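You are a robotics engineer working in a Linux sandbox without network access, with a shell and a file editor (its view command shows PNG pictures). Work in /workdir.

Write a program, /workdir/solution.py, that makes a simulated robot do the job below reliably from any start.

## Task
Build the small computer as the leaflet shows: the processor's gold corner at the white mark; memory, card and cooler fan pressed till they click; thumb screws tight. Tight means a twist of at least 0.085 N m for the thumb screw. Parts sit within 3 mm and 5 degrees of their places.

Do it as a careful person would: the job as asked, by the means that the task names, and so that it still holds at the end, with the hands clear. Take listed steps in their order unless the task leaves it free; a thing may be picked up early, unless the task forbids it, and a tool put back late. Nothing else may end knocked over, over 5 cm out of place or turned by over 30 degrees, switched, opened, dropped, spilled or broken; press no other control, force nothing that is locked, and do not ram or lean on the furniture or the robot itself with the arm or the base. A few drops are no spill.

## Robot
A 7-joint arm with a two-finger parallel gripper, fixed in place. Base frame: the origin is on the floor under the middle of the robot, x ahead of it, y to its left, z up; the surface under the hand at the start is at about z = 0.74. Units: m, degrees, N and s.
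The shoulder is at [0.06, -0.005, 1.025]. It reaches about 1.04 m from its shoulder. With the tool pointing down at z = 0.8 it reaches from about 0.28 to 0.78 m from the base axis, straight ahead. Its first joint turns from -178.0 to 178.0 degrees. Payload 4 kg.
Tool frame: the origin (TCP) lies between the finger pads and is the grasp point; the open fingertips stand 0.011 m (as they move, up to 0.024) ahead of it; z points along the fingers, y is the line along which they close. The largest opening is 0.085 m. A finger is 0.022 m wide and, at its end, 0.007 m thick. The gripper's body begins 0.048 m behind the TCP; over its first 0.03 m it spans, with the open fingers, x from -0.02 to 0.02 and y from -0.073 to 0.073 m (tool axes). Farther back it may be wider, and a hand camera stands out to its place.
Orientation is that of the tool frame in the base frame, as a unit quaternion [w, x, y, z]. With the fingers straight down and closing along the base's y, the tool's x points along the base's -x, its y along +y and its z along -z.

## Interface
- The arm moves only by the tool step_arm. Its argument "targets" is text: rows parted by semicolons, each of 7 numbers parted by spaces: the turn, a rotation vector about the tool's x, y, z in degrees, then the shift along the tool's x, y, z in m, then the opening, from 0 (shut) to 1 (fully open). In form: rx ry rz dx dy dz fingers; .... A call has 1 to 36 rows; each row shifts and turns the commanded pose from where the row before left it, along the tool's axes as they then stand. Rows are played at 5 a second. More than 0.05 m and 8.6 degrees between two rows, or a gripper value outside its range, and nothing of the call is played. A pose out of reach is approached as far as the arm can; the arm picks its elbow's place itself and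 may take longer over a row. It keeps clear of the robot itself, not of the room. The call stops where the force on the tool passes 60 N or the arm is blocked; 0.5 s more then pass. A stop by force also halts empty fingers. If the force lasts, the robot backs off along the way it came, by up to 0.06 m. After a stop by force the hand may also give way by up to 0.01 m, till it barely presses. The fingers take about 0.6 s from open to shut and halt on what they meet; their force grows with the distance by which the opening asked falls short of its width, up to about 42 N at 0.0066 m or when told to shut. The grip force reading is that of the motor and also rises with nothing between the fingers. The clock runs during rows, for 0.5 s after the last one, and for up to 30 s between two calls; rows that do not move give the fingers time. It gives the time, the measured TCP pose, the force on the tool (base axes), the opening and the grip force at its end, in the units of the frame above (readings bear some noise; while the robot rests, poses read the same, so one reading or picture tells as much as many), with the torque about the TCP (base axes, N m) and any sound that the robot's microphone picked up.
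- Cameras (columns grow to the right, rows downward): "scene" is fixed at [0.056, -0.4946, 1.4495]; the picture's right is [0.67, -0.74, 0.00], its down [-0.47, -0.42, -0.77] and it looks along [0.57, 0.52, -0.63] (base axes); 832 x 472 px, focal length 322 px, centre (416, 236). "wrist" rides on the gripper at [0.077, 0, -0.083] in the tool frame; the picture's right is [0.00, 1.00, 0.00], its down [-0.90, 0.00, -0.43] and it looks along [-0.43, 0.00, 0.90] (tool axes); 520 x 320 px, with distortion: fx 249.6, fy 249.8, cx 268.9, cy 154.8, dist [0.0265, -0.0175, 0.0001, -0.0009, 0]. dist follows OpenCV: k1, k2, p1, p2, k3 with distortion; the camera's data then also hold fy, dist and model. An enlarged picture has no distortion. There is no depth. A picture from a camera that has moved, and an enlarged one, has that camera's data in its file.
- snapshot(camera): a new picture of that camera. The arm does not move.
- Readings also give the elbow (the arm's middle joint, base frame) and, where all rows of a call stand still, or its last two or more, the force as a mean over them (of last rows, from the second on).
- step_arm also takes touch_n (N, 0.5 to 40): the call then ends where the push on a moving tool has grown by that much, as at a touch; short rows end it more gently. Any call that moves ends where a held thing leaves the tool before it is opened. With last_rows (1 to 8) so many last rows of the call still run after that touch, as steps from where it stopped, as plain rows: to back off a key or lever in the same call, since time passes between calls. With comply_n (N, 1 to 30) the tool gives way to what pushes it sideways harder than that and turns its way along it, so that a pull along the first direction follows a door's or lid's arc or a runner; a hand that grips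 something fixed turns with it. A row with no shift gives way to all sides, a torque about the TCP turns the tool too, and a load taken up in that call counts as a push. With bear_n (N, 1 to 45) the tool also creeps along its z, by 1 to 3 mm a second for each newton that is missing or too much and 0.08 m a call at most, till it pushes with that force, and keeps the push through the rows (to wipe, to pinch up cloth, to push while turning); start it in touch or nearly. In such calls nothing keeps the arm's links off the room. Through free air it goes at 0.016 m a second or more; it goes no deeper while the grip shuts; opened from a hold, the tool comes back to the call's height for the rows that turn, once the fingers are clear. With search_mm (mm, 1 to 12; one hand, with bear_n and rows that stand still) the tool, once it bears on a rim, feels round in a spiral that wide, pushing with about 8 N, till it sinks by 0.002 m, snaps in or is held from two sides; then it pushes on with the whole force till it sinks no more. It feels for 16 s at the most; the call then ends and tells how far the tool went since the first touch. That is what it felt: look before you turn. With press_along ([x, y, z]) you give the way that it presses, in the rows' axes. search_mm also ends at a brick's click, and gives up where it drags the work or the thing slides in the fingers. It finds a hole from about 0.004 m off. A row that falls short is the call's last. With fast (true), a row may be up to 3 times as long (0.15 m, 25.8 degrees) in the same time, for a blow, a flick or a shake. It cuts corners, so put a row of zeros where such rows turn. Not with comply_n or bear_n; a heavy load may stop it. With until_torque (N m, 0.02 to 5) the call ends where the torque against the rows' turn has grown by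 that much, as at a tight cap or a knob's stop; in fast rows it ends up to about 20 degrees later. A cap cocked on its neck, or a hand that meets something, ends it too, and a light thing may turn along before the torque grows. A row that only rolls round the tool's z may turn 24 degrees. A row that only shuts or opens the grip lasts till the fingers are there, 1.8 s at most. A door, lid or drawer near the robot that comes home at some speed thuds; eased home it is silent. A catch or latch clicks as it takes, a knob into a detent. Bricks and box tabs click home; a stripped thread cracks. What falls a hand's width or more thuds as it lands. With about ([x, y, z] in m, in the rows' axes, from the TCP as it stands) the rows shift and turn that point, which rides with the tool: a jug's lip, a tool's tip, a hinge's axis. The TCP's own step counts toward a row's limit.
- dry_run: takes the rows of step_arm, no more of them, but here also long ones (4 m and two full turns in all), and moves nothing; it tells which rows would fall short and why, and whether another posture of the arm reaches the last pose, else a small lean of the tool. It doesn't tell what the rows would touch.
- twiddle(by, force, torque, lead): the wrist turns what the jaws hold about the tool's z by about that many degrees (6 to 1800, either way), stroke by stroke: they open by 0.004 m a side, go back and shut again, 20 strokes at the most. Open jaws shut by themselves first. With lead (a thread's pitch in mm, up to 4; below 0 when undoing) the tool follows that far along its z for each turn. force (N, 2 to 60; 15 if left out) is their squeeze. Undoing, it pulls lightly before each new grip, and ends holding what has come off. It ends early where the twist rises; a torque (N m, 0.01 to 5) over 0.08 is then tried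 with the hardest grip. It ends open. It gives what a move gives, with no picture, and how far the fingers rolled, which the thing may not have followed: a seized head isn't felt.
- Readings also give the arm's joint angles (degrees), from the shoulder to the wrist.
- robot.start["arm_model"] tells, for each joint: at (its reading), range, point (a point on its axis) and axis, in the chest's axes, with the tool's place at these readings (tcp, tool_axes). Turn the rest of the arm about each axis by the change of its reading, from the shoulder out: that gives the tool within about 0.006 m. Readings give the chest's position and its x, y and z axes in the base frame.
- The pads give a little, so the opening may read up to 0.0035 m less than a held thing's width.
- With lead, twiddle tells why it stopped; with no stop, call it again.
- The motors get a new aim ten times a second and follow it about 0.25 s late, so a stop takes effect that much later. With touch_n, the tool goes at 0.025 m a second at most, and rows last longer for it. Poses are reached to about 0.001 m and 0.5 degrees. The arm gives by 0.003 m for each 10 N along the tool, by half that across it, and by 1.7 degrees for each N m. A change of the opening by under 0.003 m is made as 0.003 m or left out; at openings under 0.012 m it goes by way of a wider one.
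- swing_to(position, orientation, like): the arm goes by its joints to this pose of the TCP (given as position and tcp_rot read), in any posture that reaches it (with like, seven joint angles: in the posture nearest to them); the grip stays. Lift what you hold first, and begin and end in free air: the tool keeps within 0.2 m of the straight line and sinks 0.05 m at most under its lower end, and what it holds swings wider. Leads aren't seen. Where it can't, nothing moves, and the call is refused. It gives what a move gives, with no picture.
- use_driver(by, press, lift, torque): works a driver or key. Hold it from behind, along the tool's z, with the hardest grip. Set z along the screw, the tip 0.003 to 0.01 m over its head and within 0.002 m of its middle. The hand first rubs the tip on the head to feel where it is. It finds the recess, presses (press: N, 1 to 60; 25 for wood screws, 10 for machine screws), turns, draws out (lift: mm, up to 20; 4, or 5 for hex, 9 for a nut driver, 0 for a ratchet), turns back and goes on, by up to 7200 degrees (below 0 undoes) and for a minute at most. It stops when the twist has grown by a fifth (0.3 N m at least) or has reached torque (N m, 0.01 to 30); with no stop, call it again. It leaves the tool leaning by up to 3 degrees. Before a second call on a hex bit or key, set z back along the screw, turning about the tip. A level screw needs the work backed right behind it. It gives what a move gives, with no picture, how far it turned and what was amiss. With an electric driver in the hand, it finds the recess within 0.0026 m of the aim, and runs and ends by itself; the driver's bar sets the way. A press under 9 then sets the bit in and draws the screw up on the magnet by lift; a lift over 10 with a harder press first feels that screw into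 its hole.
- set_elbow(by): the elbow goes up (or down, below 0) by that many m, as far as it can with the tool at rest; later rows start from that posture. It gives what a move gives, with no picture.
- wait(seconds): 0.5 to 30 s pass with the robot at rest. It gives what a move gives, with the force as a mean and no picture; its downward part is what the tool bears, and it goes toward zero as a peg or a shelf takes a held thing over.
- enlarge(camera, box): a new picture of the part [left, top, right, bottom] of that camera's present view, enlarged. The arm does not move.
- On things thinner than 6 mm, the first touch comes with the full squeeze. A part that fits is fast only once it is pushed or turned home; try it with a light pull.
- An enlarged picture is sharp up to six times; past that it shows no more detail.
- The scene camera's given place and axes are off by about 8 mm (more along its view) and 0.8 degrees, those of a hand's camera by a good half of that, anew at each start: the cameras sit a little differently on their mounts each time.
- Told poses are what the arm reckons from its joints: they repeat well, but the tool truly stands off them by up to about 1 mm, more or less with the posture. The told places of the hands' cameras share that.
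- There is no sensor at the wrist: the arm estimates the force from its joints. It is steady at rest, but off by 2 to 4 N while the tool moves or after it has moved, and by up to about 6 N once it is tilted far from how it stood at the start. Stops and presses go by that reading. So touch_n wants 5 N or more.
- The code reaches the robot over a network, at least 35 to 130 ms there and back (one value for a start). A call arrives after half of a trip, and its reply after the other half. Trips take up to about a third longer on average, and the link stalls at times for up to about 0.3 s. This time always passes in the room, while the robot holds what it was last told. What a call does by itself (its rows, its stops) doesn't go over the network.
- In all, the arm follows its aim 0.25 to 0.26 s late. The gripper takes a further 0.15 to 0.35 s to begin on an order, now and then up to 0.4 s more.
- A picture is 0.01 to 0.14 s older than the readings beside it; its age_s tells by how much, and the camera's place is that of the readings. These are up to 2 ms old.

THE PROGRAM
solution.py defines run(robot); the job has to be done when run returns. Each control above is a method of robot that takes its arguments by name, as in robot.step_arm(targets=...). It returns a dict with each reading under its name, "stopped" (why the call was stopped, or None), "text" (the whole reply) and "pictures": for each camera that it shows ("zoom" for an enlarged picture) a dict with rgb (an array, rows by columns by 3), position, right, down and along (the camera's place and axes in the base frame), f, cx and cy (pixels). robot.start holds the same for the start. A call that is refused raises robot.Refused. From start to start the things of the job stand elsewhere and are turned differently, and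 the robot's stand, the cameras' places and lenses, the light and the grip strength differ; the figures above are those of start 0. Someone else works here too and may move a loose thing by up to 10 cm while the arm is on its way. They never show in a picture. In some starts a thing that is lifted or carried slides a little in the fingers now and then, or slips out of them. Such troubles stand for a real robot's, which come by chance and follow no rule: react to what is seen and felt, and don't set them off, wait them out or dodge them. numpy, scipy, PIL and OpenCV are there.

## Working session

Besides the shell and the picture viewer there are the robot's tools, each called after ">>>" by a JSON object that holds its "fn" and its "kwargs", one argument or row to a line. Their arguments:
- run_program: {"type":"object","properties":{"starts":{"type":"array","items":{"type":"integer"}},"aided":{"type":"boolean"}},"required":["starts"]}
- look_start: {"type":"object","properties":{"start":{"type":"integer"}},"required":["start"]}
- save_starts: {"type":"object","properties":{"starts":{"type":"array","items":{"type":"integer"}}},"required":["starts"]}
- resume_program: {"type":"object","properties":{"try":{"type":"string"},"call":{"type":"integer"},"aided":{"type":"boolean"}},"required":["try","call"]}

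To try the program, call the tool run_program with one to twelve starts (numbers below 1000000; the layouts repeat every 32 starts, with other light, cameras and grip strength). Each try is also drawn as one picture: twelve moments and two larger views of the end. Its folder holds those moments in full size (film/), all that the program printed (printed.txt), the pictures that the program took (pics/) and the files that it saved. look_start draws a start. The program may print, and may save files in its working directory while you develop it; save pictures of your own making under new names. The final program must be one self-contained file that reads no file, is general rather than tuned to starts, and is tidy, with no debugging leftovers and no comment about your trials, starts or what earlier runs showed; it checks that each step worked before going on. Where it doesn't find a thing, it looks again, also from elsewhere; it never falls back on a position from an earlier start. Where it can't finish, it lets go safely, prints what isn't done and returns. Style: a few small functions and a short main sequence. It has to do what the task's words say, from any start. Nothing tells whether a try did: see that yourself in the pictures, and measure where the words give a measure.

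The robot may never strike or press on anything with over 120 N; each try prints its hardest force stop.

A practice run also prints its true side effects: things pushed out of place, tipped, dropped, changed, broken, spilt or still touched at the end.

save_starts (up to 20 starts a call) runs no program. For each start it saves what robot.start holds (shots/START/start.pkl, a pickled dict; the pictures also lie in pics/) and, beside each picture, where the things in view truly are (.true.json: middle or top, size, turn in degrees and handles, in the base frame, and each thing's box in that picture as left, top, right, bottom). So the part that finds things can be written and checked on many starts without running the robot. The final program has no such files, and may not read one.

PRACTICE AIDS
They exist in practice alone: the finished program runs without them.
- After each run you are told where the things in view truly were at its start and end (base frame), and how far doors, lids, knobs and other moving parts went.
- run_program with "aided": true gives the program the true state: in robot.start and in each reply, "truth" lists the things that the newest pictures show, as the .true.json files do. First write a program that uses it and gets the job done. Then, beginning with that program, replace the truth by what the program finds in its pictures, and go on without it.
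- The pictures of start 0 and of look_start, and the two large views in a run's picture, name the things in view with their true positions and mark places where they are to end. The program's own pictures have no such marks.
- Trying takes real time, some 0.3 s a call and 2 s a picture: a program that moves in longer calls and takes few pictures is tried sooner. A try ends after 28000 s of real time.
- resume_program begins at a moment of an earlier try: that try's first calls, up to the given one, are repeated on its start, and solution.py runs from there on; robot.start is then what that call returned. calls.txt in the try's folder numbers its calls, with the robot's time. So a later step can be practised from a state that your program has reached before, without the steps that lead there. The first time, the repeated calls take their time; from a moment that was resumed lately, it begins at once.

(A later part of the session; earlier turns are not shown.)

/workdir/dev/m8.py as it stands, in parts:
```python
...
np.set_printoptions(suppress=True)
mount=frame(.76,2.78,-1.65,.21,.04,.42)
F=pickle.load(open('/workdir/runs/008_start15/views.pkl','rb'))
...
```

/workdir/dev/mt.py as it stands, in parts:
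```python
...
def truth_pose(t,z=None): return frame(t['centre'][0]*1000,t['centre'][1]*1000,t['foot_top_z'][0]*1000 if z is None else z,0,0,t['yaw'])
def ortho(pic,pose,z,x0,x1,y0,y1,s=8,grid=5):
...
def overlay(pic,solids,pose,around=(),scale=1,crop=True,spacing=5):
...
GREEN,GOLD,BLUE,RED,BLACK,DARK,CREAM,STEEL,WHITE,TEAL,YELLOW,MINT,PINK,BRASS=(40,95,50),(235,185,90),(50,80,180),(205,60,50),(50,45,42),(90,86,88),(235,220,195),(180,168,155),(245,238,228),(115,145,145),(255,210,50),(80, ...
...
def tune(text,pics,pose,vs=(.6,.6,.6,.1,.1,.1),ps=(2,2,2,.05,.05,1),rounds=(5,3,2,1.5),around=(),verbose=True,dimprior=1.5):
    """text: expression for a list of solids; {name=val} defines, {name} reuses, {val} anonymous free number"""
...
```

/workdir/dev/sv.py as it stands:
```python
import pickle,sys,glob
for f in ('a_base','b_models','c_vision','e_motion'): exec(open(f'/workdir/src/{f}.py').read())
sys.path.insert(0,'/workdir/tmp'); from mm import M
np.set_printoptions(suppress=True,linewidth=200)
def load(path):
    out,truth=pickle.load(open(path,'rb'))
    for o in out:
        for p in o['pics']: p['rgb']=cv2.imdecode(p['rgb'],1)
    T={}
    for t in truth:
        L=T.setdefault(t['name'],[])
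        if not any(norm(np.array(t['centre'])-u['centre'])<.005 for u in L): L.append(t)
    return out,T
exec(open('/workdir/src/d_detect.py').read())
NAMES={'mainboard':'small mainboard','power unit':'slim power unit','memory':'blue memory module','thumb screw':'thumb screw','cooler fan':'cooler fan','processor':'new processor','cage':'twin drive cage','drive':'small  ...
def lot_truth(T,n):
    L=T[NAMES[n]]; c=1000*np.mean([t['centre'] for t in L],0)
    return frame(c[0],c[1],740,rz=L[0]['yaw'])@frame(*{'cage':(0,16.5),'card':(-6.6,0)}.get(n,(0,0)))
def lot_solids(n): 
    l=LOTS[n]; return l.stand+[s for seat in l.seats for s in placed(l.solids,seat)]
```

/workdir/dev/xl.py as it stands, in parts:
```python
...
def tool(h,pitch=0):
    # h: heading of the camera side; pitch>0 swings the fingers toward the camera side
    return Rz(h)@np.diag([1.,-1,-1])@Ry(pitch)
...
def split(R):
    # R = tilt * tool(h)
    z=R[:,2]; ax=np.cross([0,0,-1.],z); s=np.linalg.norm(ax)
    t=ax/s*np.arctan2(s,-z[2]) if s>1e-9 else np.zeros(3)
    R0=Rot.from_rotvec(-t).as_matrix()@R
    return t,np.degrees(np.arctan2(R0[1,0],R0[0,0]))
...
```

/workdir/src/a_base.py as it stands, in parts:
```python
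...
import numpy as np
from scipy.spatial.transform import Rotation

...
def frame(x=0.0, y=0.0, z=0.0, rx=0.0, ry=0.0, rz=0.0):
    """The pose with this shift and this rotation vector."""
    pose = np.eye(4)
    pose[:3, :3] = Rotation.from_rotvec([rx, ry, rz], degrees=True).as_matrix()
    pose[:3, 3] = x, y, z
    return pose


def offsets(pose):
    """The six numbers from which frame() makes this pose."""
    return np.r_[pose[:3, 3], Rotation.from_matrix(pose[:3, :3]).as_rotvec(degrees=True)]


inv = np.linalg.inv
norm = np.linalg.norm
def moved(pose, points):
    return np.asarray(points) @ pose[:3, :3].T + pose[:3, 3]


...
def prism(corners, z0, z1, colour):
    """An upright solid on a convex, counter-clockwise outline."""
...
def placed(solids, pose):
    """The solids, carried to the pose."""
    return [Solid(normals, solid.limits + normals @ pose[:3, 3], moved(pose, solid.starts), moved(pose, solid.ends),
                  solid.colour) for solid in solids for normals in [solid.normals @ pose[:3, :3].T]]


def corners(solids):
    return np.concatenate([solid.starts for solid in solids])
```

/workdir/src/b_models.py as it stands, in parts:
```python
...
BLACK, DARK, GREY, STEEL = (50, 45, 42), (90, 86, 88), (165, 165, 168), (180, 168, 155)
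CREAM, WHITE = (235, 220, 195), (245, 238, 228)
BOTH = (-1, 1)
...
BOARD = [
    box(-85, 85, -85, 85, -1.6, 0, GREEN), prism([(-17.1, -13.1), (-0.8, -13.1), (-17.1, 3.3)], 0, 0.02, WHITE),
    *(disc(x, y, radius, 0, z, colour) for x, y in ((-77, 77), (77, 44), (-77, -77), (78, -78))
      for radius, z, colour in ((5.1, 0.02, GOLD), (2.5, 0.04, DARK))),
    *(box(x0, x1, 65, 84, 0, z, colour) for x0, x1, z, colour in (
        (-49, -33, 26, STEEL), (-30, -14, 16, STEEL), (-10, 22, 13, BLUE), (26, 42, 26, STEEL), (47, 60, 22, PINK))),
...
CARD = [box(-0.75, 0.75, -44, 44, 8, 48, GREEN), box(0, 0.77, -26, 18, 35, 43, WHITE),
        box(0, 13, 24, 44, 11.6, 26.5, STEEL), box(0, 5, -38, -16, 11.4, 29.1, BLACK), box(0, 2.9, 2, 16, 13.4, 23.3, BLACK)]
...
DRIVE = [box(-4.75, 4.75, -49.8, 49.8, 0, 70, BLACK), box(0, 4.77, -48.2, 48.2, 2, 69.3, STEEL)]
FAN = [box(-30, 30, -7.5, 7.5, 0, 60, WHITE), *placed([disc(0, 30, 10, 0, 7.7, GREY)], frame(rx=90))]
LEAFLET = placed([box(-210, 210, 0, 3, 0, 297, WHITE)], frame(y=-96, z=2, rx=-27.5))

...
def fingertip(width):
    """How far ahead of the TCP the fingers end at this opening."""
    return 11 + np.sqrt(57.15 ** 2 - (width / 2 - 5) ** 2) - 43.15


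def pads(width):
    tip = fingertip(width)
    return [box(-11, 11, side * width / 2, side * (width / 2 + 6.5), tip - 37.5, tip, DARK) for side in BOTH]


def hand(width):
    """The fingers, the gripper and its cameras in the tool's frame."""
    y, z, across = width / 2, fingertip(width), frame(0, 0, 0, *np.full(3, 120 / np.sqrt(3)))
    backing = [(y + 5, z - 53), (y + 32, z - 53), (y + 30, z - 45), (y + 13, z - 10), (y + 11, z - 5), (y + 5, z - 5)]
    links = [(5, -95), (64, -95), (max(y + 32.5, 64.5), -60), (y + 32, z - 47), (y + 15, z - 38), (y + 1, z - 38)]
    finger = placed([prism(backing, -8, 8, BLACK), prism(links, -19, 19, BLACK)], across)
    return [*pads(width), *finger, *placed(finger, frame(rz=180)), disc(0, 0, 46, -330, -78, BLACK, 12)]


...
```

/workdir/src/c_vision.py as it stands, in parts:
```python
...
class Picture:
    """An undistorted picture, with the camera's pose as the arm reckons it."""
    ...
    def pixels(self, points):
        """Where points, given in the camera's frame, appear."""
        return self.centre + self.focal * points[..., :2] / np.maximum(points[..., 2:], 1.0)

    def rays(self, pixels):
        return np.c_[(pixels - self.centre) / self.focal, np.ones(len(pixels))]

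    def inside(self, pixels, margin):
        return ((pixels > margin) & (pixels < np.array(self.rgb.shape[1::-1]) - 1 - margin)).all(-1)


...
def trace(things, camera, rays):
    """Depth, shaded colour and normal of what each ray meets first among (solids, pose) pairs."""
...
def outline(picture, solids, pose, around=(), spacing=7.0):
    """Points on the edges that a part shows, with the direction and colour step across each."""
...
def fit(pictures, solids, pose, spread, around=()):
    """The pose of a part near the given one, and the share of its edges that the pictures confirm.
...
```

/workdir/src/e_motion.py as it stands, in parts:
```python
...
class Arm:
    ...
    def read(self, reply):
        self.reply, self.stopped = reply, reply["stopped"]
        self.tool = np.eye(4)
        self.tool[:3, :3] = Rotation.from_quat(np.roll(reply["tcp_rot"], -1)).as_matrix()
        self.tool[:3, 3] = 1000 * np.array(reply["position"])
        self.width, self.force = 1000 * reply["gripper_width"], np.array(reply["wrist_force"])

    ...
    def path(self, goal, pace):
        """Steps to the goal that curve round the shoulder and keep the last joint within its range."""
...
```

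```bash
cd /workdir && cat > src/d_detect.py <<'E'
def calibrate(sightings, mount):
    """Where the camera truly sits on the hand, from (picture, solids, pose, fixed) sightings of one thing and the pads."""
    marks = []
    for picture, solids, pose, fixed in sightings:
        points = outline(picture, solids, pose, spacing=40).points
        marks.append((picture, points, picture.pixels(moved(inv(picture.pose) @ pose, points)), pose if fixed is None else fixed))
    loose = [k for k, sighting in enumerate(sightings) if sighting[3] is None]

    def misses(values):
        camera, shifts = mount @ frame(*values[:6]), values[12:].reshape(-1, 6)
        poses = {k: marks[loose[0]][3] @ frame(*values[6:12]) @ frame(*shift) for k, shift in zip(loose, shifts)}
        errors = [(picture.pixels(moved(inv(picture.told @ camera) @ poses.get(k, pose), points)) - pixels).ravel()
                  * 5 / np.sqrt(len(points)) for k, (picture, points, pixels, pose) in enumerate(marks)]
        level = (marks[loose[0]][3] @ frame(*values[6:12]))[:2, 2] / 0.001
        return np.concatenate([*errors, (shifts / [0.3, 0.3, 0.3, 0.05, 0.05, 0.05]).ravel(), level])

    return mount @ frame(*least_squares(misses, np.zeros(12 + 6 * len(loose)), loss="soft_l1").x[:6])


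# ---------------------------------------------------------------- finding things on the table

CELL, LEVEL = 2.5, 6.0


def tone(rgb):
    """Colours in a scale where hue counts more than brightness."""
    logs = np.log(np.asarray(rgb, np.float32) + 20)
    return logs - 0.5 * logs.mean(-1, keepdims=True)


def pixel_grid(low, high, count):
    return np.stack(np.meshgrid(*np.linspace(low, high, count).T), -1).reshape(-1, 2)


def top_outline(solids):
    """Some 150 points on the edges that a thing shows from above, and the direction across each."""
    size = np.abs(corners(solids)).max()
    view = Picture(dict(rgb=np.zeros((400, 400, 3)), f=190 * 2e4 / size, cx=200, cy=200, position=[0, 0, 20],
                        right=[1, 0, 0], down=[0, -1, 0], along=[0, 0, -1]), frame())
    line = outline(view, solids, frame(), spacing=3)
    few = np.linspace(0, len(line.points) - 1, 150).astype(int)
    return line.points[few], np.degrees(np.arctan2(-line.across[few, 1], line.across[few, 0]))


class Chart:
    """The edges that several pictures show over a rectangle of the table, height by height."""

    def __init__(self, pictures, origin, size):
        self.pictures, self.origin, self.layers = pictures, origin, {}
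        self.columns, self.rows = (int(side / CELL) for side in size)
        self.images = []
        for picture in pictures:
            size = picture.rgb.shape[1::-1]
            hidden = trace(picture.blockers, picture.pose, picture.rays(pixel_grid([0, 0], size, 80)))[0] < np.inf
            clear = cv2.erode(1 - hidden.reshape(80, 80).astype(np.float32), None, borderValue=0)
            self.images.append(np.dstack([np.log(cv2.GaussianBlur(picture.rgb, (0, 0), 0.6) + 30), cv2.resize(clear, size)]))

    def layer(self, level):
        """For each of twelve directions, how well the pictures agree on an edge at this height."""
        if level not in self.layers:
            total, seen = 0, 0.3
            for picture, image in zip(self.pictures, self.images):
                view = inv(picture.pose) @ self.origin @ frame(z=level * LEVEL)
                lens = np.c_[np.diag([picture.focal] * 2 + [0])[:, :2], [*picture.centre, 1]]
                flat = cv2.warpPerspective(image, lens @ (view[:3, [0, 1, 3]] * [CELL / 2, CELL / 2, 1]),
                                           (2 * self.columns, 2 * self.rows), flags=cv2.INTER_LINEAR | cv2.WARP_INVERSE_MAP)
                dx, dy = (cv2.Sobel(flat, -1, *order)[..., :3] for order in ((1, 0), (0, 1)))
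                field = cv2.GaussianBlur(np.dstack([(dx * dx - dy * dy) @ np.ones(3, np.float32),
                                                    (2 * dx * dy) @ np.ones(3, np.float32)]), (0, 0), 0.7)[::2, ::2]
                weight = flat[::2, ::2, 3:] ** 4
                total, seen = total + weight * field / (norm(field, axis=2, keepdims=True) + 0.5), seen + weight
            turn = np.radians(30 * np.arange(12))
            self.layers[level] = np.moveaxis(total / seen @ [np.cos(turn), np.sin(turn)] * 100, 2, 0).astype(np.int16)
        return self.layers[level]

    def candidates(self, solids, taken, count):
        """The likeliest poses of a thing, away from the (solids, pose) pairs already taken."""
        points, across = top_outline(solids)
        radius, levels = norm(points[:, :2], axis=1).max(), np.round(points[:, 2] / LEVEL).astype(int)
        rim = int(radius / CELL) + 2
        cells = np.stack(np.meshgrid(np.arange(self.columns), np.arange(self.rows), [0]), -1).reshape(-1, 3) * CELL
        free = np.ones((self.rows, self.columns), np.uint8)
        for other, pose in taken:
            footprint = moved(inv(self.origin) @ pose, corners(other))[:, :2] / CELL
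            cv2.fillConvexPoly(free, cv2.convexHull(footprint.round().astype(np.int32)), 0)
        layers = {level: np.pad(self.layer(level) * free, ((0, 0), (rim, rim), (rim, rim))) for level in set(levels)}
        yaws = np.linspace(0, 360, 4 * int(max(radius, 40) / 2.5), endpoint=False)
        scores = np.zeros((len(yaws), self.rows, self.columns), np.int16)
        for score, yaw in zip(scores, yaws):
            spots = np.round(moved(frame(rz=yaw), points)[:, :2] / CELL).astype(int) + rim
            for (x, y), level, direction in zip(spots, levels, np.round((across + yaw) / 15).astype(int) % 12):
                score += layers[level][direction, y:y + self.rows, x:x + self.columns]
        best = scores.max(0)
        peaks = np.flatnonzero(best == cv2.dilate(best, np.ones((9, 9))))
        return [(self.origin @ frame(*cells[k], rz=yaws[scores.reshape(len(yaws), -1)[:, k].argmax()]),best.flat[k]/150)
                for k in peaks[np.argsort(-best.flat[peaks])[:count]]]


E
sed -i 's/^from scipy.spatial.transform import Rotation/from scipy.optimize import least_squares\nfrom scipy.spatial.transform import Rotation/' src/a_base.py
cat >> dev/sv.py <<'E'
import os
def mount_of(s,out,T,tag='010'):
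    f=f'/workdir/tmp/mount{tag}_{s}.npy'
    if os.path.exists(f): return np.load(f)
    tr=lot_truth(T,'mainboard')@frame(z=15.6); S=[]
    for o in out:
        Q=[Picture(p,np.eye(4),[(hand(o['width']),o['tool'])]) for p in o['pics'][1:]]
        c=Picture(o['pics'][0],np.eye(4)); uv=c.pixels(moved(inv(c.pose),tr[:3,3]))
        if not c.inside(uv,40): continue
        q,m=fit(Q,BOARD,tr,[12,12,10,1,1,2]); print('board',round(m,2),offsets(inv(tr)@q).round(1))
        if m>.4: S+=[(max(Q,key=lambda p:len(outline(p,BOARD,q).points)),BOARD,q,None)]
    o=out[2]; Q=[Picture(p,np.eye(4)) for p in o['pics'][3:5]+o['pics'][1:3]]
    rest=[(hand(o['width'])[2:],o['tool'])]
    q,m=fit(Q,pads(o['width']),o['tool'],[8,8,8,.5,.5,1]); print('pads',round(m,2),offsets(inv(o['tool'])@q).round(1))
    S+=[(Picture(o['pics'][0],np.eye(4)),pads(o['width']),q,o['tool'])]
    mount=calibrate(S,np.eye(4)); print('mount',offsets(mount).round(2)); np.save(f,mount); return mount
E
cat > tmp/a4.py <<'E'
exec(open('/workdir/dev/sv.py').read())
import time
for s in map(int,sys.argv[1:]):
    out,T=load(f'runs/010_start{s}/survey.pkl'); mount=mount_of(s,out,T); t0=time.time()
    P=[Picture(o['pics'][0],mount,[(hand(o['width']),o['tool'])]) for o in out[:9]]
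    C=frame(60,0,740,rz=-45 if s else -90)
    ch=Chart(P,C@frame(-600,200),(1250,750)); res=[]; taken=[]
    c=ch.candidates(placed(CASE,frame(z=8)),[],3); res.append('case %s %s'%(offsets(inv(C)@c[0][0])[[0,1,5]].round(),[round(float(x[1])) for x in c])); taken.append((placed(CASE,frame(z=8)),c[0][0]))
    c=ch.candidates(LEAFLET,taken,3); res.append('leaf %s %s'%(offsets(inv(C)@c[0][0])[[0,1,5]].round(),[round(float(x[1])) for x in c])); taken.append((LEAFLET,c[0][0]))
    for n in LOTS:
        c=ch.candidates(lot_solids(n),taken,5); tr=lot_truth(T,n); e=[offsets(inv(tr)@x[0]) for x in c]; k=[i for i in range(5) if norm(e[i][:2])<20]
        res.append('%s#%s %s %s'%(n[:6],k[:1],e[k[0]][[0,1,5]].round() if k else '',[round(float(x[1])) for x in c[:2]])); taken.append((lot_solids(n),tr))
    print(s,round(time.time()-t0),' | '.join(res))
E
export OMP_NUM_THREADS=1 OPENBLAS_NUM_THREADS=1; (python tmp/a4.py 0 1  > tmp/o1 &  python tmp/a4.py 5 6 > tmp/o2; wait); cat tmp/o1 tmp/o2 | tr -s ' ' | sed 's/\.\([] ]\)/\1/g'
```

```text
board 0.81 [-5.2 -5 -2.2 -0.4 -0.2 0.1]
board 0.75 [-4.5 -5.2 -0.1 -0.4 -0.4 0.2]
board 0.72 [-2 -7.4 -0.5 -0.1 -0.1 0 ]
board 0.72 [ 2.6 -7 -1.6 0.3 -0.5 0.1]
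pads 0.56 [-2.9 -7.2 1.1 -0.1 -0.4 0.1]
mount [ 7.21 -1.53 -2.49 0.34 -0.06 -0.09]
0 16 case [-58 460 0] [38, 20, 18] | leaf [ 15 645 -8] [23, 22, 22] | mainbo#[0] [1 1 1] [44, 20] | power #[0] [-1 -0 -0] [64, 39] | memory#[0] [ -1 0 -178] [51, 31] | thumb #[0] [-0 1 -2] [52, 31] | cooler#[0] [ -0 2 179] [63, 45] | proces#[0] [-1 -1 2] [49, 21] | cage#[0] [-1 0 0] [45, 34] | drive#[0] [ 0 -0 -0] [46, 28] | card#[0] [ 1 -0 0] [48, 41] | heatsi#[0] [ 1 1 -3] [60, 22] | case f#[0] [ -2 -0 179] [52, 40]
board 0.75 [-0.3 -4.7 1.5 -0.3 -0.3 0.5]
board 0.79 [ 1.3 -4.2 3.9 0.1 -0.2 0.5]
pads 0.54 [-2.1 -3.2 -3 -0.3 -0.2 -0.2]
mount [ 3.86 -2.92 1.79 0.14 -0.33 0.09]
1 15 case [-50 525 0] [38, 19, 19] | leaf [ 35 722 -179] [26, 23, 23] | mainbo#[0] [ 2 -1 1] [40, 19] | power #[0] [-1 1 -2] [54, 36] | memory#[0] [ 1 -2 -1] [57, 37] | thumb #[0] [1 0 2] [48, 29] | cooler#[0] [ 1 -0 -177] [58, 38] | proces#[0] [ 1 -3 -3] [48, 17] | cage#[0] [-0 -1 -2] [61, 30] | drive#[0] [ 1 -0 -2] [44, 27] | card#[0] [-0 -1 -0] [44, 43] | heatsi#[0] [ -2 -1 178] [51, 29] | case f#[0] [ 0 1 179] [55, 42]
board 0.78 [ 2.7 4.7 -8.9 0.1 -0.4 0 ]
board 0.69 [ 6.2 5.2 -5.3 -0.1 -0.9 0.1]
board 0.73 [ 0.6 4.4 -7.9 -0.1 -0.2 0.1]
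board 0.65 [-0.7 3.5 -6.1 0.5 -0.2 0.1]
pads 0.58 [ 0 1.1 9 -0.3 0.1 0.1]
mount [-0.48 3.91 -8.14 0 -0.35 -0.23]
5 16 case [ 50 527 0] [36, 17, 15] | leaf [ 15 752 -179] [25, 23, 23] | mainbo#[0] [-0 -2 0] [43, 20] | power #[0] [-1 0 0] [60, 36] | memory#[0] [ 1 0 -180] [57, 36] | thumb #[0] [ 0 1 180] [44, 26] | cooler#[0] [ 1 -0 180] [64, 43] | proces#[0] [-0 -2 -3] [50, 17] | cage#[0] [-0 2 1] [67, 33] | drive#[0] [0 1 1] [42, 28] | card#[0] [1 1 2] [39, 39] | heatsi#[0] [ -2 0 -176] [54, 23] | case f#[0] [ 0 -2 2] [51, 31]
board 0.73 [ 0.2 3.7 -13 0.1 -0.4 -0.3]
board 0.79 [ 2.3 2.5 -14.6 -0.1 -0.3 -0.3]
board 0.61 [ 8.7 4 -7.3 -0.1 -1.1 0 ]
board 0.67 [ 2.2 3.6 -12.5 -0.3 -0.3 -0.3]
board 0.72 [ 0.5 4 -12 0.3 -0.5 -0.3]
pads 0.37 [-0.4 1 11.7 0 -0.1 0 ]
mount [ -0.43 5.12 -10.93 0.24 -0.21 0.12]
6 15 case [102 525 0] [28, 13, 13] | leaf [ 55 838 14] [22, 21, 20] | mainbo#[0] [ 2 -1 0] [35, 18] | power #[0] [-0 0 -1] [52, 32] | memory#[0] [-1 -0 1] [52, 36] | thumb #[0] [-0 -0 -2] [37, 23] | cooler#[0] [ -1 -3 -178] [65, 43] | proces#[0] [ 2 -3 177] [46, 17] | cage#[0] [-1 2 -1] [59, 25] | drive#[0] [-0 0 2] [36, 29] | card#[0] [1 1 1] [41, 40] | heatsi#[0] [ 2 -0 0] [42, 21] | case f#[0] [ 0 -0 180] [48, 39]
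```

```bash
cd /workdir
cat > tmp/a3.py <<'E'
exec(open('/workdir/dev/sv.py').read())
exec(open('/workdir/dev/mt.py').read().split("def truth_pose")[1].join(["def truth_pose",""]))
ims=[]
for s in (1,5,6):
    out,T=load(f'runs/010_start{s}/survey.pkl'); mount=mount_of(s,out,T); t=T['leaflet'][0]; L=frame(*1000*np.array(t['centre'][:2]),740,rz=t['yaw'])
    P=[Picture(o['pics'][0],mount,[(hand(o['width']),o['tool'])]) for o in out]
    for k in (1,6,8): ims.append(overlay(P[k],LEAFLET,L,crop=False,scale=1.2))
M(ims,w=624,h=385,c=3)
E
python tmp/a3.py
```

```text
(no output)
```

View /workdir/tmp/m.png

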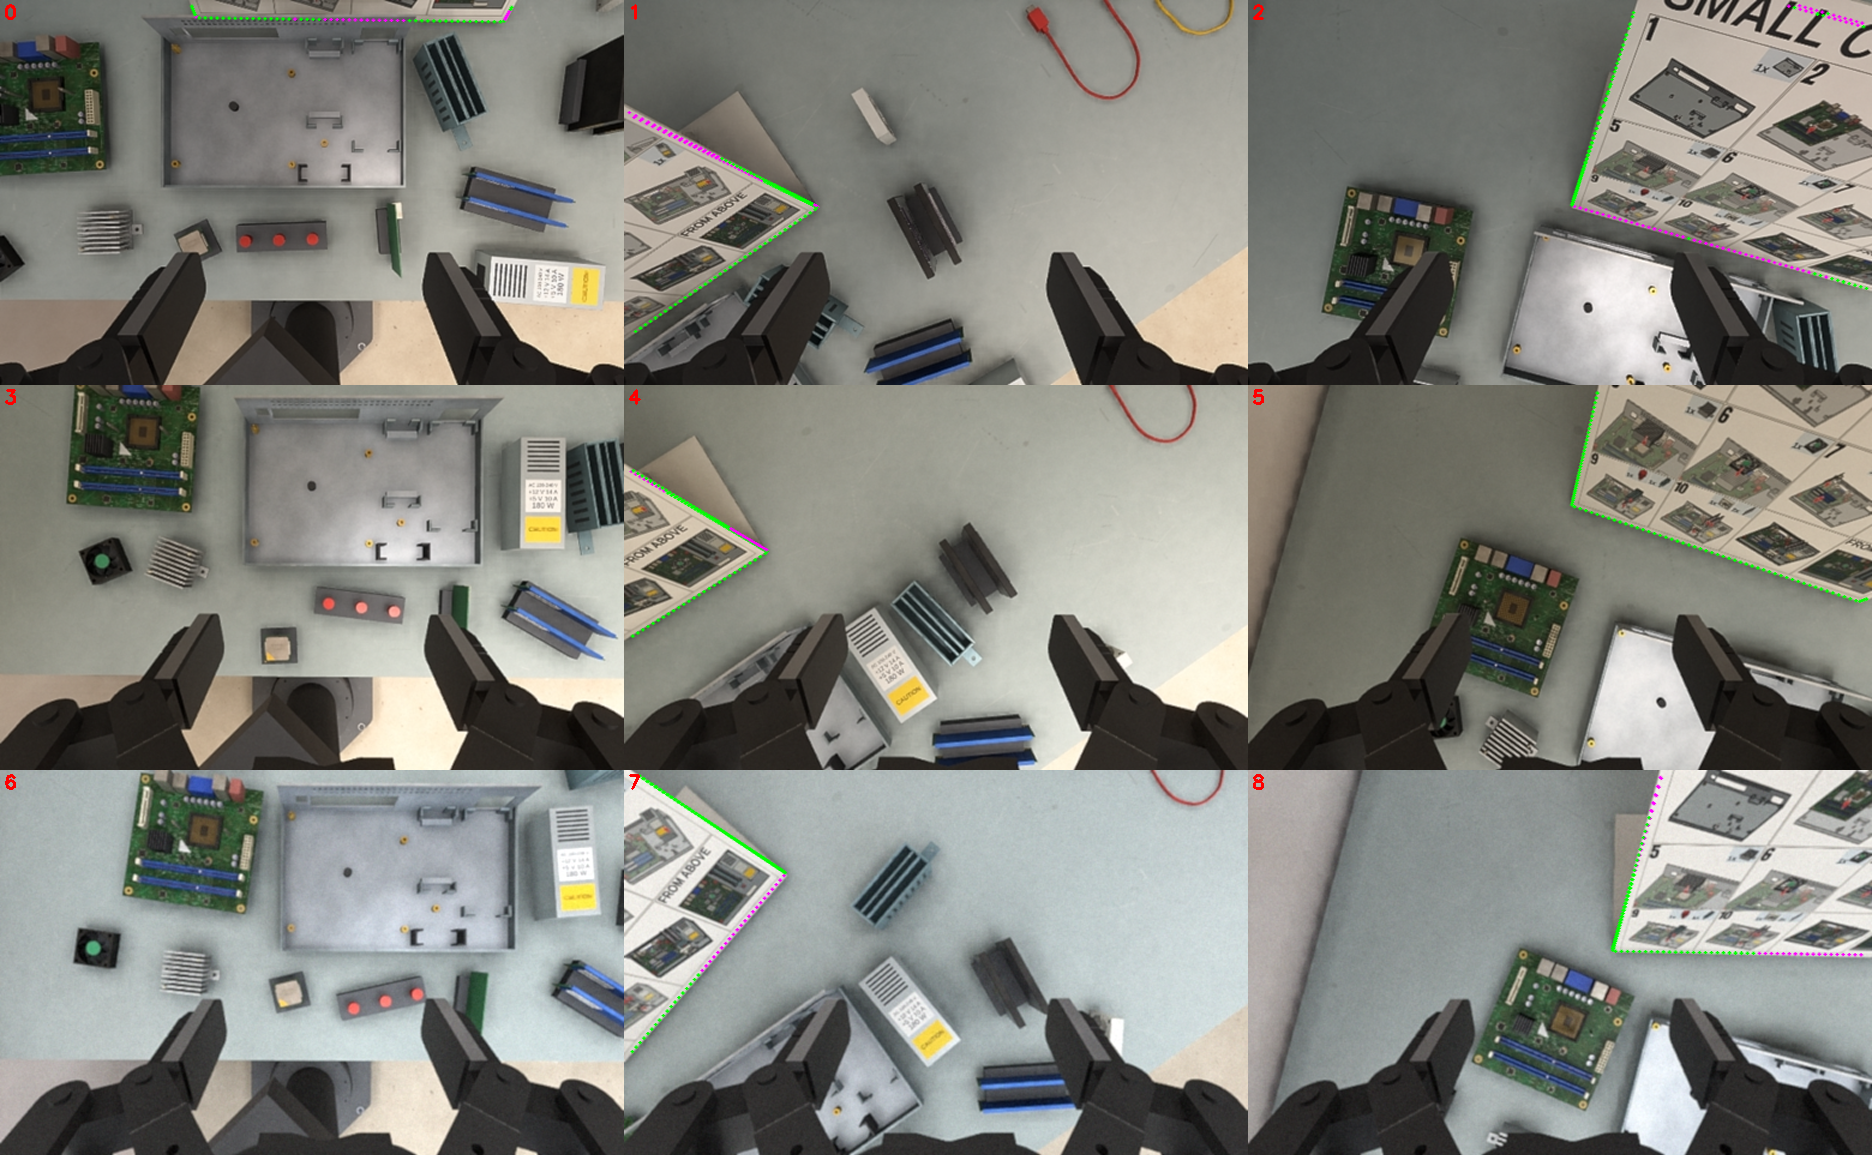

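```bash
cd /workdir && cat > dev/m9.py <<'E'
exec(open('/workdir/dev/sv.py').read())
exec(open('/workdir/dev/mt.py').read().split("def truth_pose")[1].join(["def truth_pose",""]))
mount=frame(1.4,2.78,-1.65,.21,.04,.42)
F=pickle.load(open('/workdir/runs/008_start15/views.pkl','rb'))
P=[Picture(v,mount) for v in F]
p,R=F[0]['tcp']; tool=np.eye(4); tool[:3,:3]=R; tool[:3,3]=1000*np.array(p)
ims=[]
for i,w,sg in ((1,85.3,-1),(2,85.3,1),(5,56.4,1)):
    S=tool@np.array([[1,0,0,0],[0,0,-1,sg*w/2],[0,1,0,fingertip(w)],[0,0,0,1.]])
    ims.append(ortho(P[i],S,0,-20,20,-45,8,s=10))
ims=[(255*(im/255.)**.5).astype(np.uint8) for im in ims]
ims+=[(255*(overlay(P[i],pads(w),tool,scale=2)/255.)**.6).astype(np.uint8) for i,w in ((1,85.3),(2,85.3),(7,28.6))]
M(ims,w=500,h=530,c=3)
E
python dev/m9.py
```

```text
(no output)
```

View /workdir/tmp/m.png

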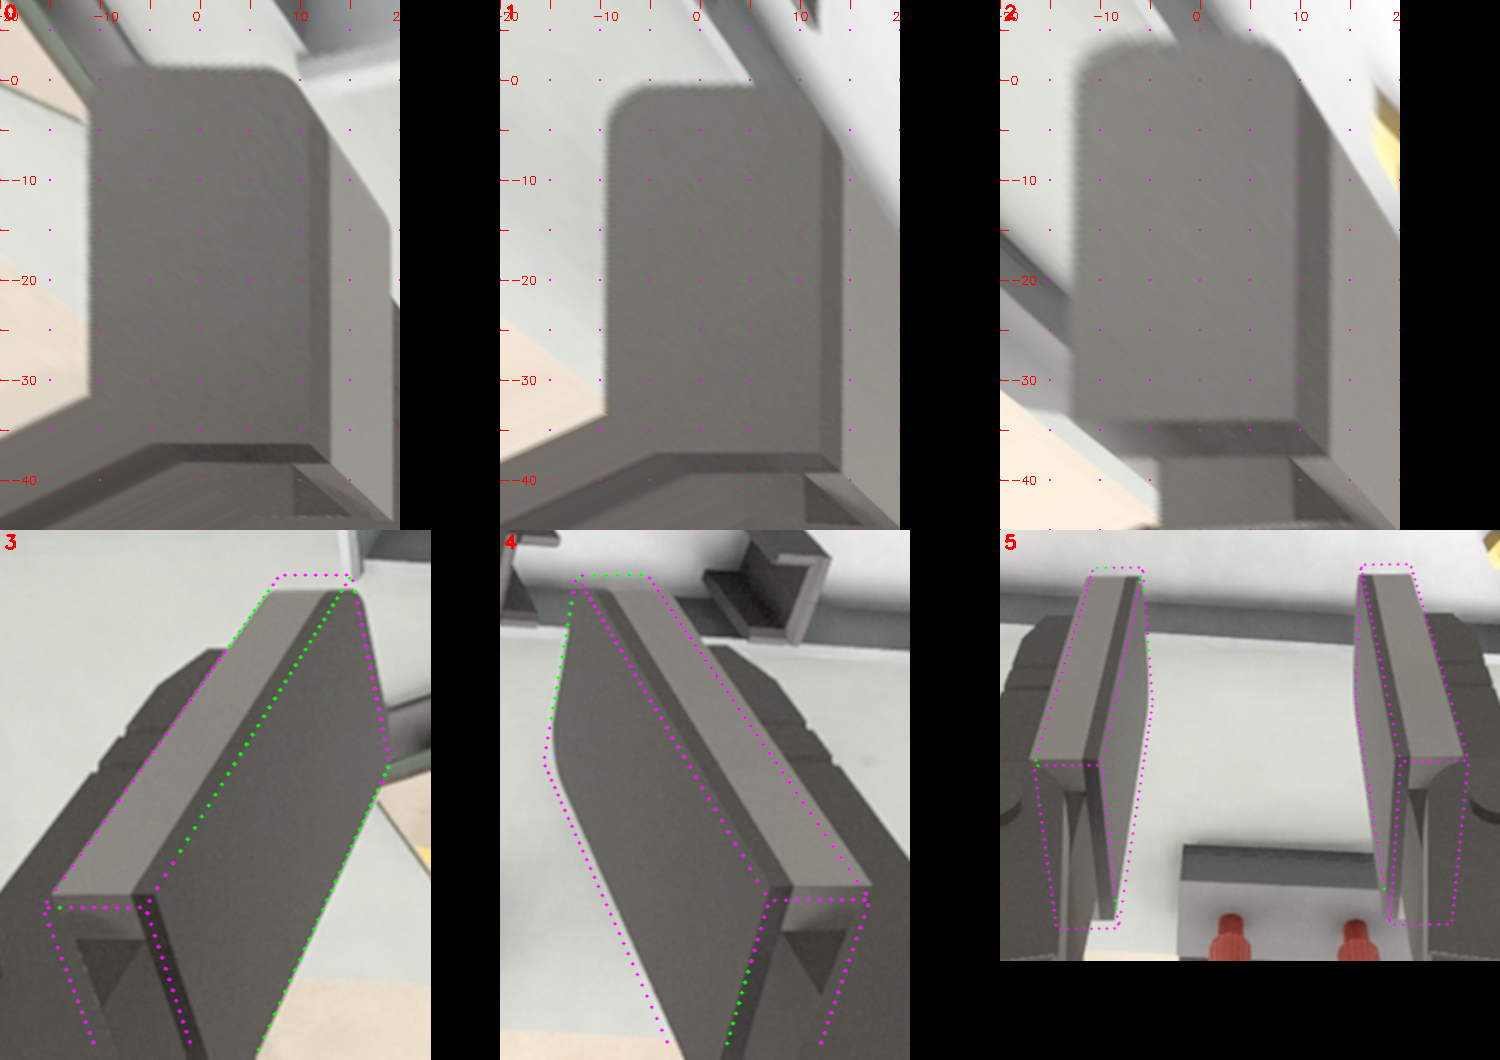

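```bash
cd /workdir && cat > dev/m9.py <<'E'
exec(open('/workdir/dev/sv.py').read())
exec(open('/workdir/dev/mt.py').read().split("def truth_pose")[1].join(["def truth_pose",""]))
mount=frame(1.4,2.78,-1.65,.21,.04,.42)
F=pickle.load(open('/workdir/runs/008_start15/views.pkl','rb'))
p,R=F[0]['tcp']; tool=np.eye(4); tool[:3,:3]=R; tool[:3,3]=1000*np.array(p)
def pad2(w,tip,L,a,r,t1,t2):
    o=[(a,tip-L),(a,tip-r),(a-r*.134,tip-r*.5),(a-r*.5,tip-r*.134),(a-r,tip)]; o=o+[(-x,z) for x,z in o[::-1]]
    one=placed([prism(o,-w/2-t1,-w/2,BLACK),prism(o,-w/2-t2,-w/2-t1,DARK)],frame(rx=90))
    return one+placed(one,frame(rz=180))
ims=[]
for i in (0,3,6,9):
    w=F[i]['w']*1000; P=[Picture(v,mount,[(hand(w)[2:][1::2][:2],tool@frame(z=-6))]) for v in F[i+1:i+3]]
    print('w',w,'tip',fingertip(w).round(2))
    S,Q=tune('pad2({%f},%f,{37.5},{11},{5},{1.2},{6.3})'%(w,fingertip(w)),P,tool,vs=(.02,.02,.02,.01,.01,.01),ps=(2,2,2,.05,.05,.05),dimprior=.5)
    ims+=[(255*(overlay(P[1],S,Q[1],scale=2)/255.)**.6).astype(np.uint8)]
M(ims,w=450,h=500,c=4)
E
python dev/m9.py
```

```text
w 85.3 tip 10.85
pad2(85.32?,10.845349,37.34,10.93,4.01,1.53,6.07)
match [0.76 0.75] pose [ 0.53  0.29  0.57 -0.12  0.03 -0.34]
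[[0.02, 0.0, 0.02, 0.0], [-0.02, -0.0, -0.02, 0.0]]
w 56.4 tip 20.08
pad2(56.22?,20.079135,37.39?,10.94,3.74,1.51,7.28)
match [0.8  0.78] pose [ 0.77 -0.8   1.06 -0.05  0.02 -0.01]
[[-0.0, 0.0, -0.01, -0.0], [0.0, -0.0, 0.01, -0.0]]
w 28.6 tip 24.24
pad2(28.68?,24.238230,37.15?,11.00,3.25,1.54,6.64)
match [0.81 0.82] pose [-0.15 -0.47  0.71 -0.11  0.03  0.17]
[[0.0, -0.0, -0.0, 0.0], [-0.0, 0.0, 0.0, 0.0]]
w 13.299999999999999 tip 24.98
pad2(13.54,24.976176,36.60?,11.10,2.90?,1.54,6.58)
match [0.81 0.81] pose [-0.67  0.06  0.65 -0.07 -0.01  0.19]
[[-0.0, 0.0, -0.0, -0.0], [0.0, -0.0, 0.0, -0.0]]
```

```bash
cd /workdir && python - <<'E'
s=open('dev/m9.py').read()
s=s.replace("    w=F[i]['w']*1000;","    p,R=F[i]['tcp']; tool=np.eye(4); tool[:3,:3]=R; tool[:3,3]=1000*np.array(p); print(offsets(inv(tool)@Picture(F[i+1],np.eye(4)).told).round(2))\n    w=F[i]['w']*1000;")
s=s.replace("{37.5},{11},{5},{1.2},{6.3}","37.5,11,{4},1.5,6.6").replace("frame(1.4,","frame(.76,")
open('dev/m9.py','w').write(s)
E
python dev/m9.py
```

```text
[ 76.38   0.02 -82.14 -19.96 -19.8   88.28]
w 85.3 tip 10.85
pad2(85.68,10.845349,37.5,11,3.70,1.5,6.6)
match [0.74 0.74] pose [ 0.22 -0.31  0.95 -0.1   0.02 -0.24]
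[[0.01, -0.0, 0.01, 0.0], [-0.01, 0.0, -0.01, 0.0]]
[ 76.47   0.6  -82.34 -19.94 -19.82  88.3 ]
w 56.4 tip 20.08
pad2(56.53,20.079135,37.5,11,3.58,1.5,6.6)
match [0.81 0.78] pose [ 0.3   0.18  0.4  -0.05  0.02 -0.04]
[[-0.0, -0.0, -0.0, -0.0], [0.0, 0.0, 0.0, -0.0]]
[ 76.57   0.28 -82.26 -19.98 -19.86  88.4 ]
w 28.6 tip 24.24
pad2(28.64,24.238230,37.5,11,3.60,1.5,6.6)
match [0.81 0.82] pose [ 0.01 -0.26  0.55 -0.08 -0.01 -0.06]
[[0.0, -0.0, 0.0, -0.0], [-0.0, 0.0, -0.0, 0.0]]
[ 76.58   0.72 -82.24 -19.92 -19.92  88.37]
w 13.299999999999999 tip 24.98
pad2(13.55,24.976176,37.5,11,3.50,1.5,6.6)
match [0.8 0.8] pose [-0.14  0.08  0.59 -0.02 -0.02 -0.09]
[[-0.0, 0.0, -0.0, -0.0], [0.0, -0.0, 0.0, -0.0]]
```

```bash
cd /workdir && python - <<'E'
s=open('src/b_models.py').read()
a=s.index('def pads('); b=s.index('def hand(')
s=s[:a]+'''def pads(width):
    half = [(11, -37.5), (11, -3.6), (10.5, -1.8), (9.2, -0.5), (7.4, 0)]
    shape = half + [(-x, z) for x, z in half[::-1]]
    pad = placed([prism(shape, 0, 1.5, BLACK), prism(shape, 1.5, 6.6, DARK)], frame(0, -width / 2, fingertip(width), rx=90))
    return pad + placed(pad, frame(rz=180))


'''+s[b:]
s=s.replace('LEAFLET = placed([box(-210, 210, 0, 3, 0, 297, WHITE)], frame(y=-96, z=2, rx=-27.5))','LEAFLET = placed([box(-210, 210, 0, 3, 0, 297, GLARE)], frame(y=-96, z=2, rx=-27))').replace('CREAM, WHITE = (235, 220, 195), (245, 238, 228)','CREAM, WHITE, GLARE = (235, 220, 195), (245, 238, 228), (400, 390, 370)')
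open('src/b_models.py','w').write(s)
E
cat > dev/m10.py <<'E'
exec(open('/workdir/dev/sv.py').read())
V=pickle.load(open('/workdir/runs/006_start15/views.pkl','rb'))
exec(open('/workdir/dev/mt.py').read().split("def truth_pose")[1].join(["def truth_pose",""]))
mount=frame(.76,2.78,-1.65,.21,.04,.42); ims=[]
YZ=np.array([[0,0,1,0],[1,0,0,0],[0,1,0,0],[0,0,0,1.]]); XZ=frame(rx=90)
def pose(i,S,z,d=(0,0)):
    p=Picture(V[i],mount); q,m=fit([p],S,truth_pose(V[i]['thing'],z)@frame(*d),[3,3,1,.3,2,2]); print(i,round(m,2),moved(inv(q),p.pose[:3,3]).round()); return p,q
for i in range(45,50):
    p,q=pose(i,DRIVE,745); c=moved(inv(q),p.pose[:3,3])
    if abs(c[0])>60: ims.append(ortho(p,q@YZ,4.75*np.sign(c[0])+(34 if c[0]>0 else 0),-55,55,0,75,s=5))
for i in range(40,45):
    p,q=pose(i,FAN[:1],740); c=moved(inv(q),p.pose[:3,3])
    if abs(c[1])>60: ims.append(ortho(p,q@XZ,-7.5*np.sign(c[1]),-35,35,-5,65,s=6))
for i in range(25,30):
    p,q=pose(i,CARD,745,(-6.6,0)); c=moved(inv(q),p.pose[:3,3])
    if abs(c[0])>60: ims.append(ortho(p,q@YZ,.75*np.sign(c[0]),-50,50,-8,55,s=6))
for i in (0,1,3):
    p,q=pose(i,BOARD,755.6); ims.append(ortho(p,q,6,-15,43,-11,47,s=8))
M(ims,w=600,h=440,c=3)
E
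python dev/m10.py
```

```text
45 0.65 [  37. -121.  244.]
46 0.53 [ 65.  22. 267.]
47 0.72 [-16.  -1. 277.]
48 0.69 [-37. 121. 241.]
49 0.59 [-121.  -39.  242.]
40 0.85 [109.  39. 219.]
41 0.81 [-38. 109. 219.]
42 0.79 [  4. -15. 251.]
43 0.78 [-110.  -37.  219.]
44 0.93 [   7. -116.  219.]
25 0.66 [  35. -106.  205.]
26 0.59 [102.  36. 208.]
27 0.36 [ 11. -15. 235.]
28 0.62 [-36. 106. 202.]
29 0.76 [-106.  -36.  199.]
0 0.71 [126.  45. 223.]
1 0.68 [-24.  70. 252.]
3 0.75 [-126.  -44.  224.]
```

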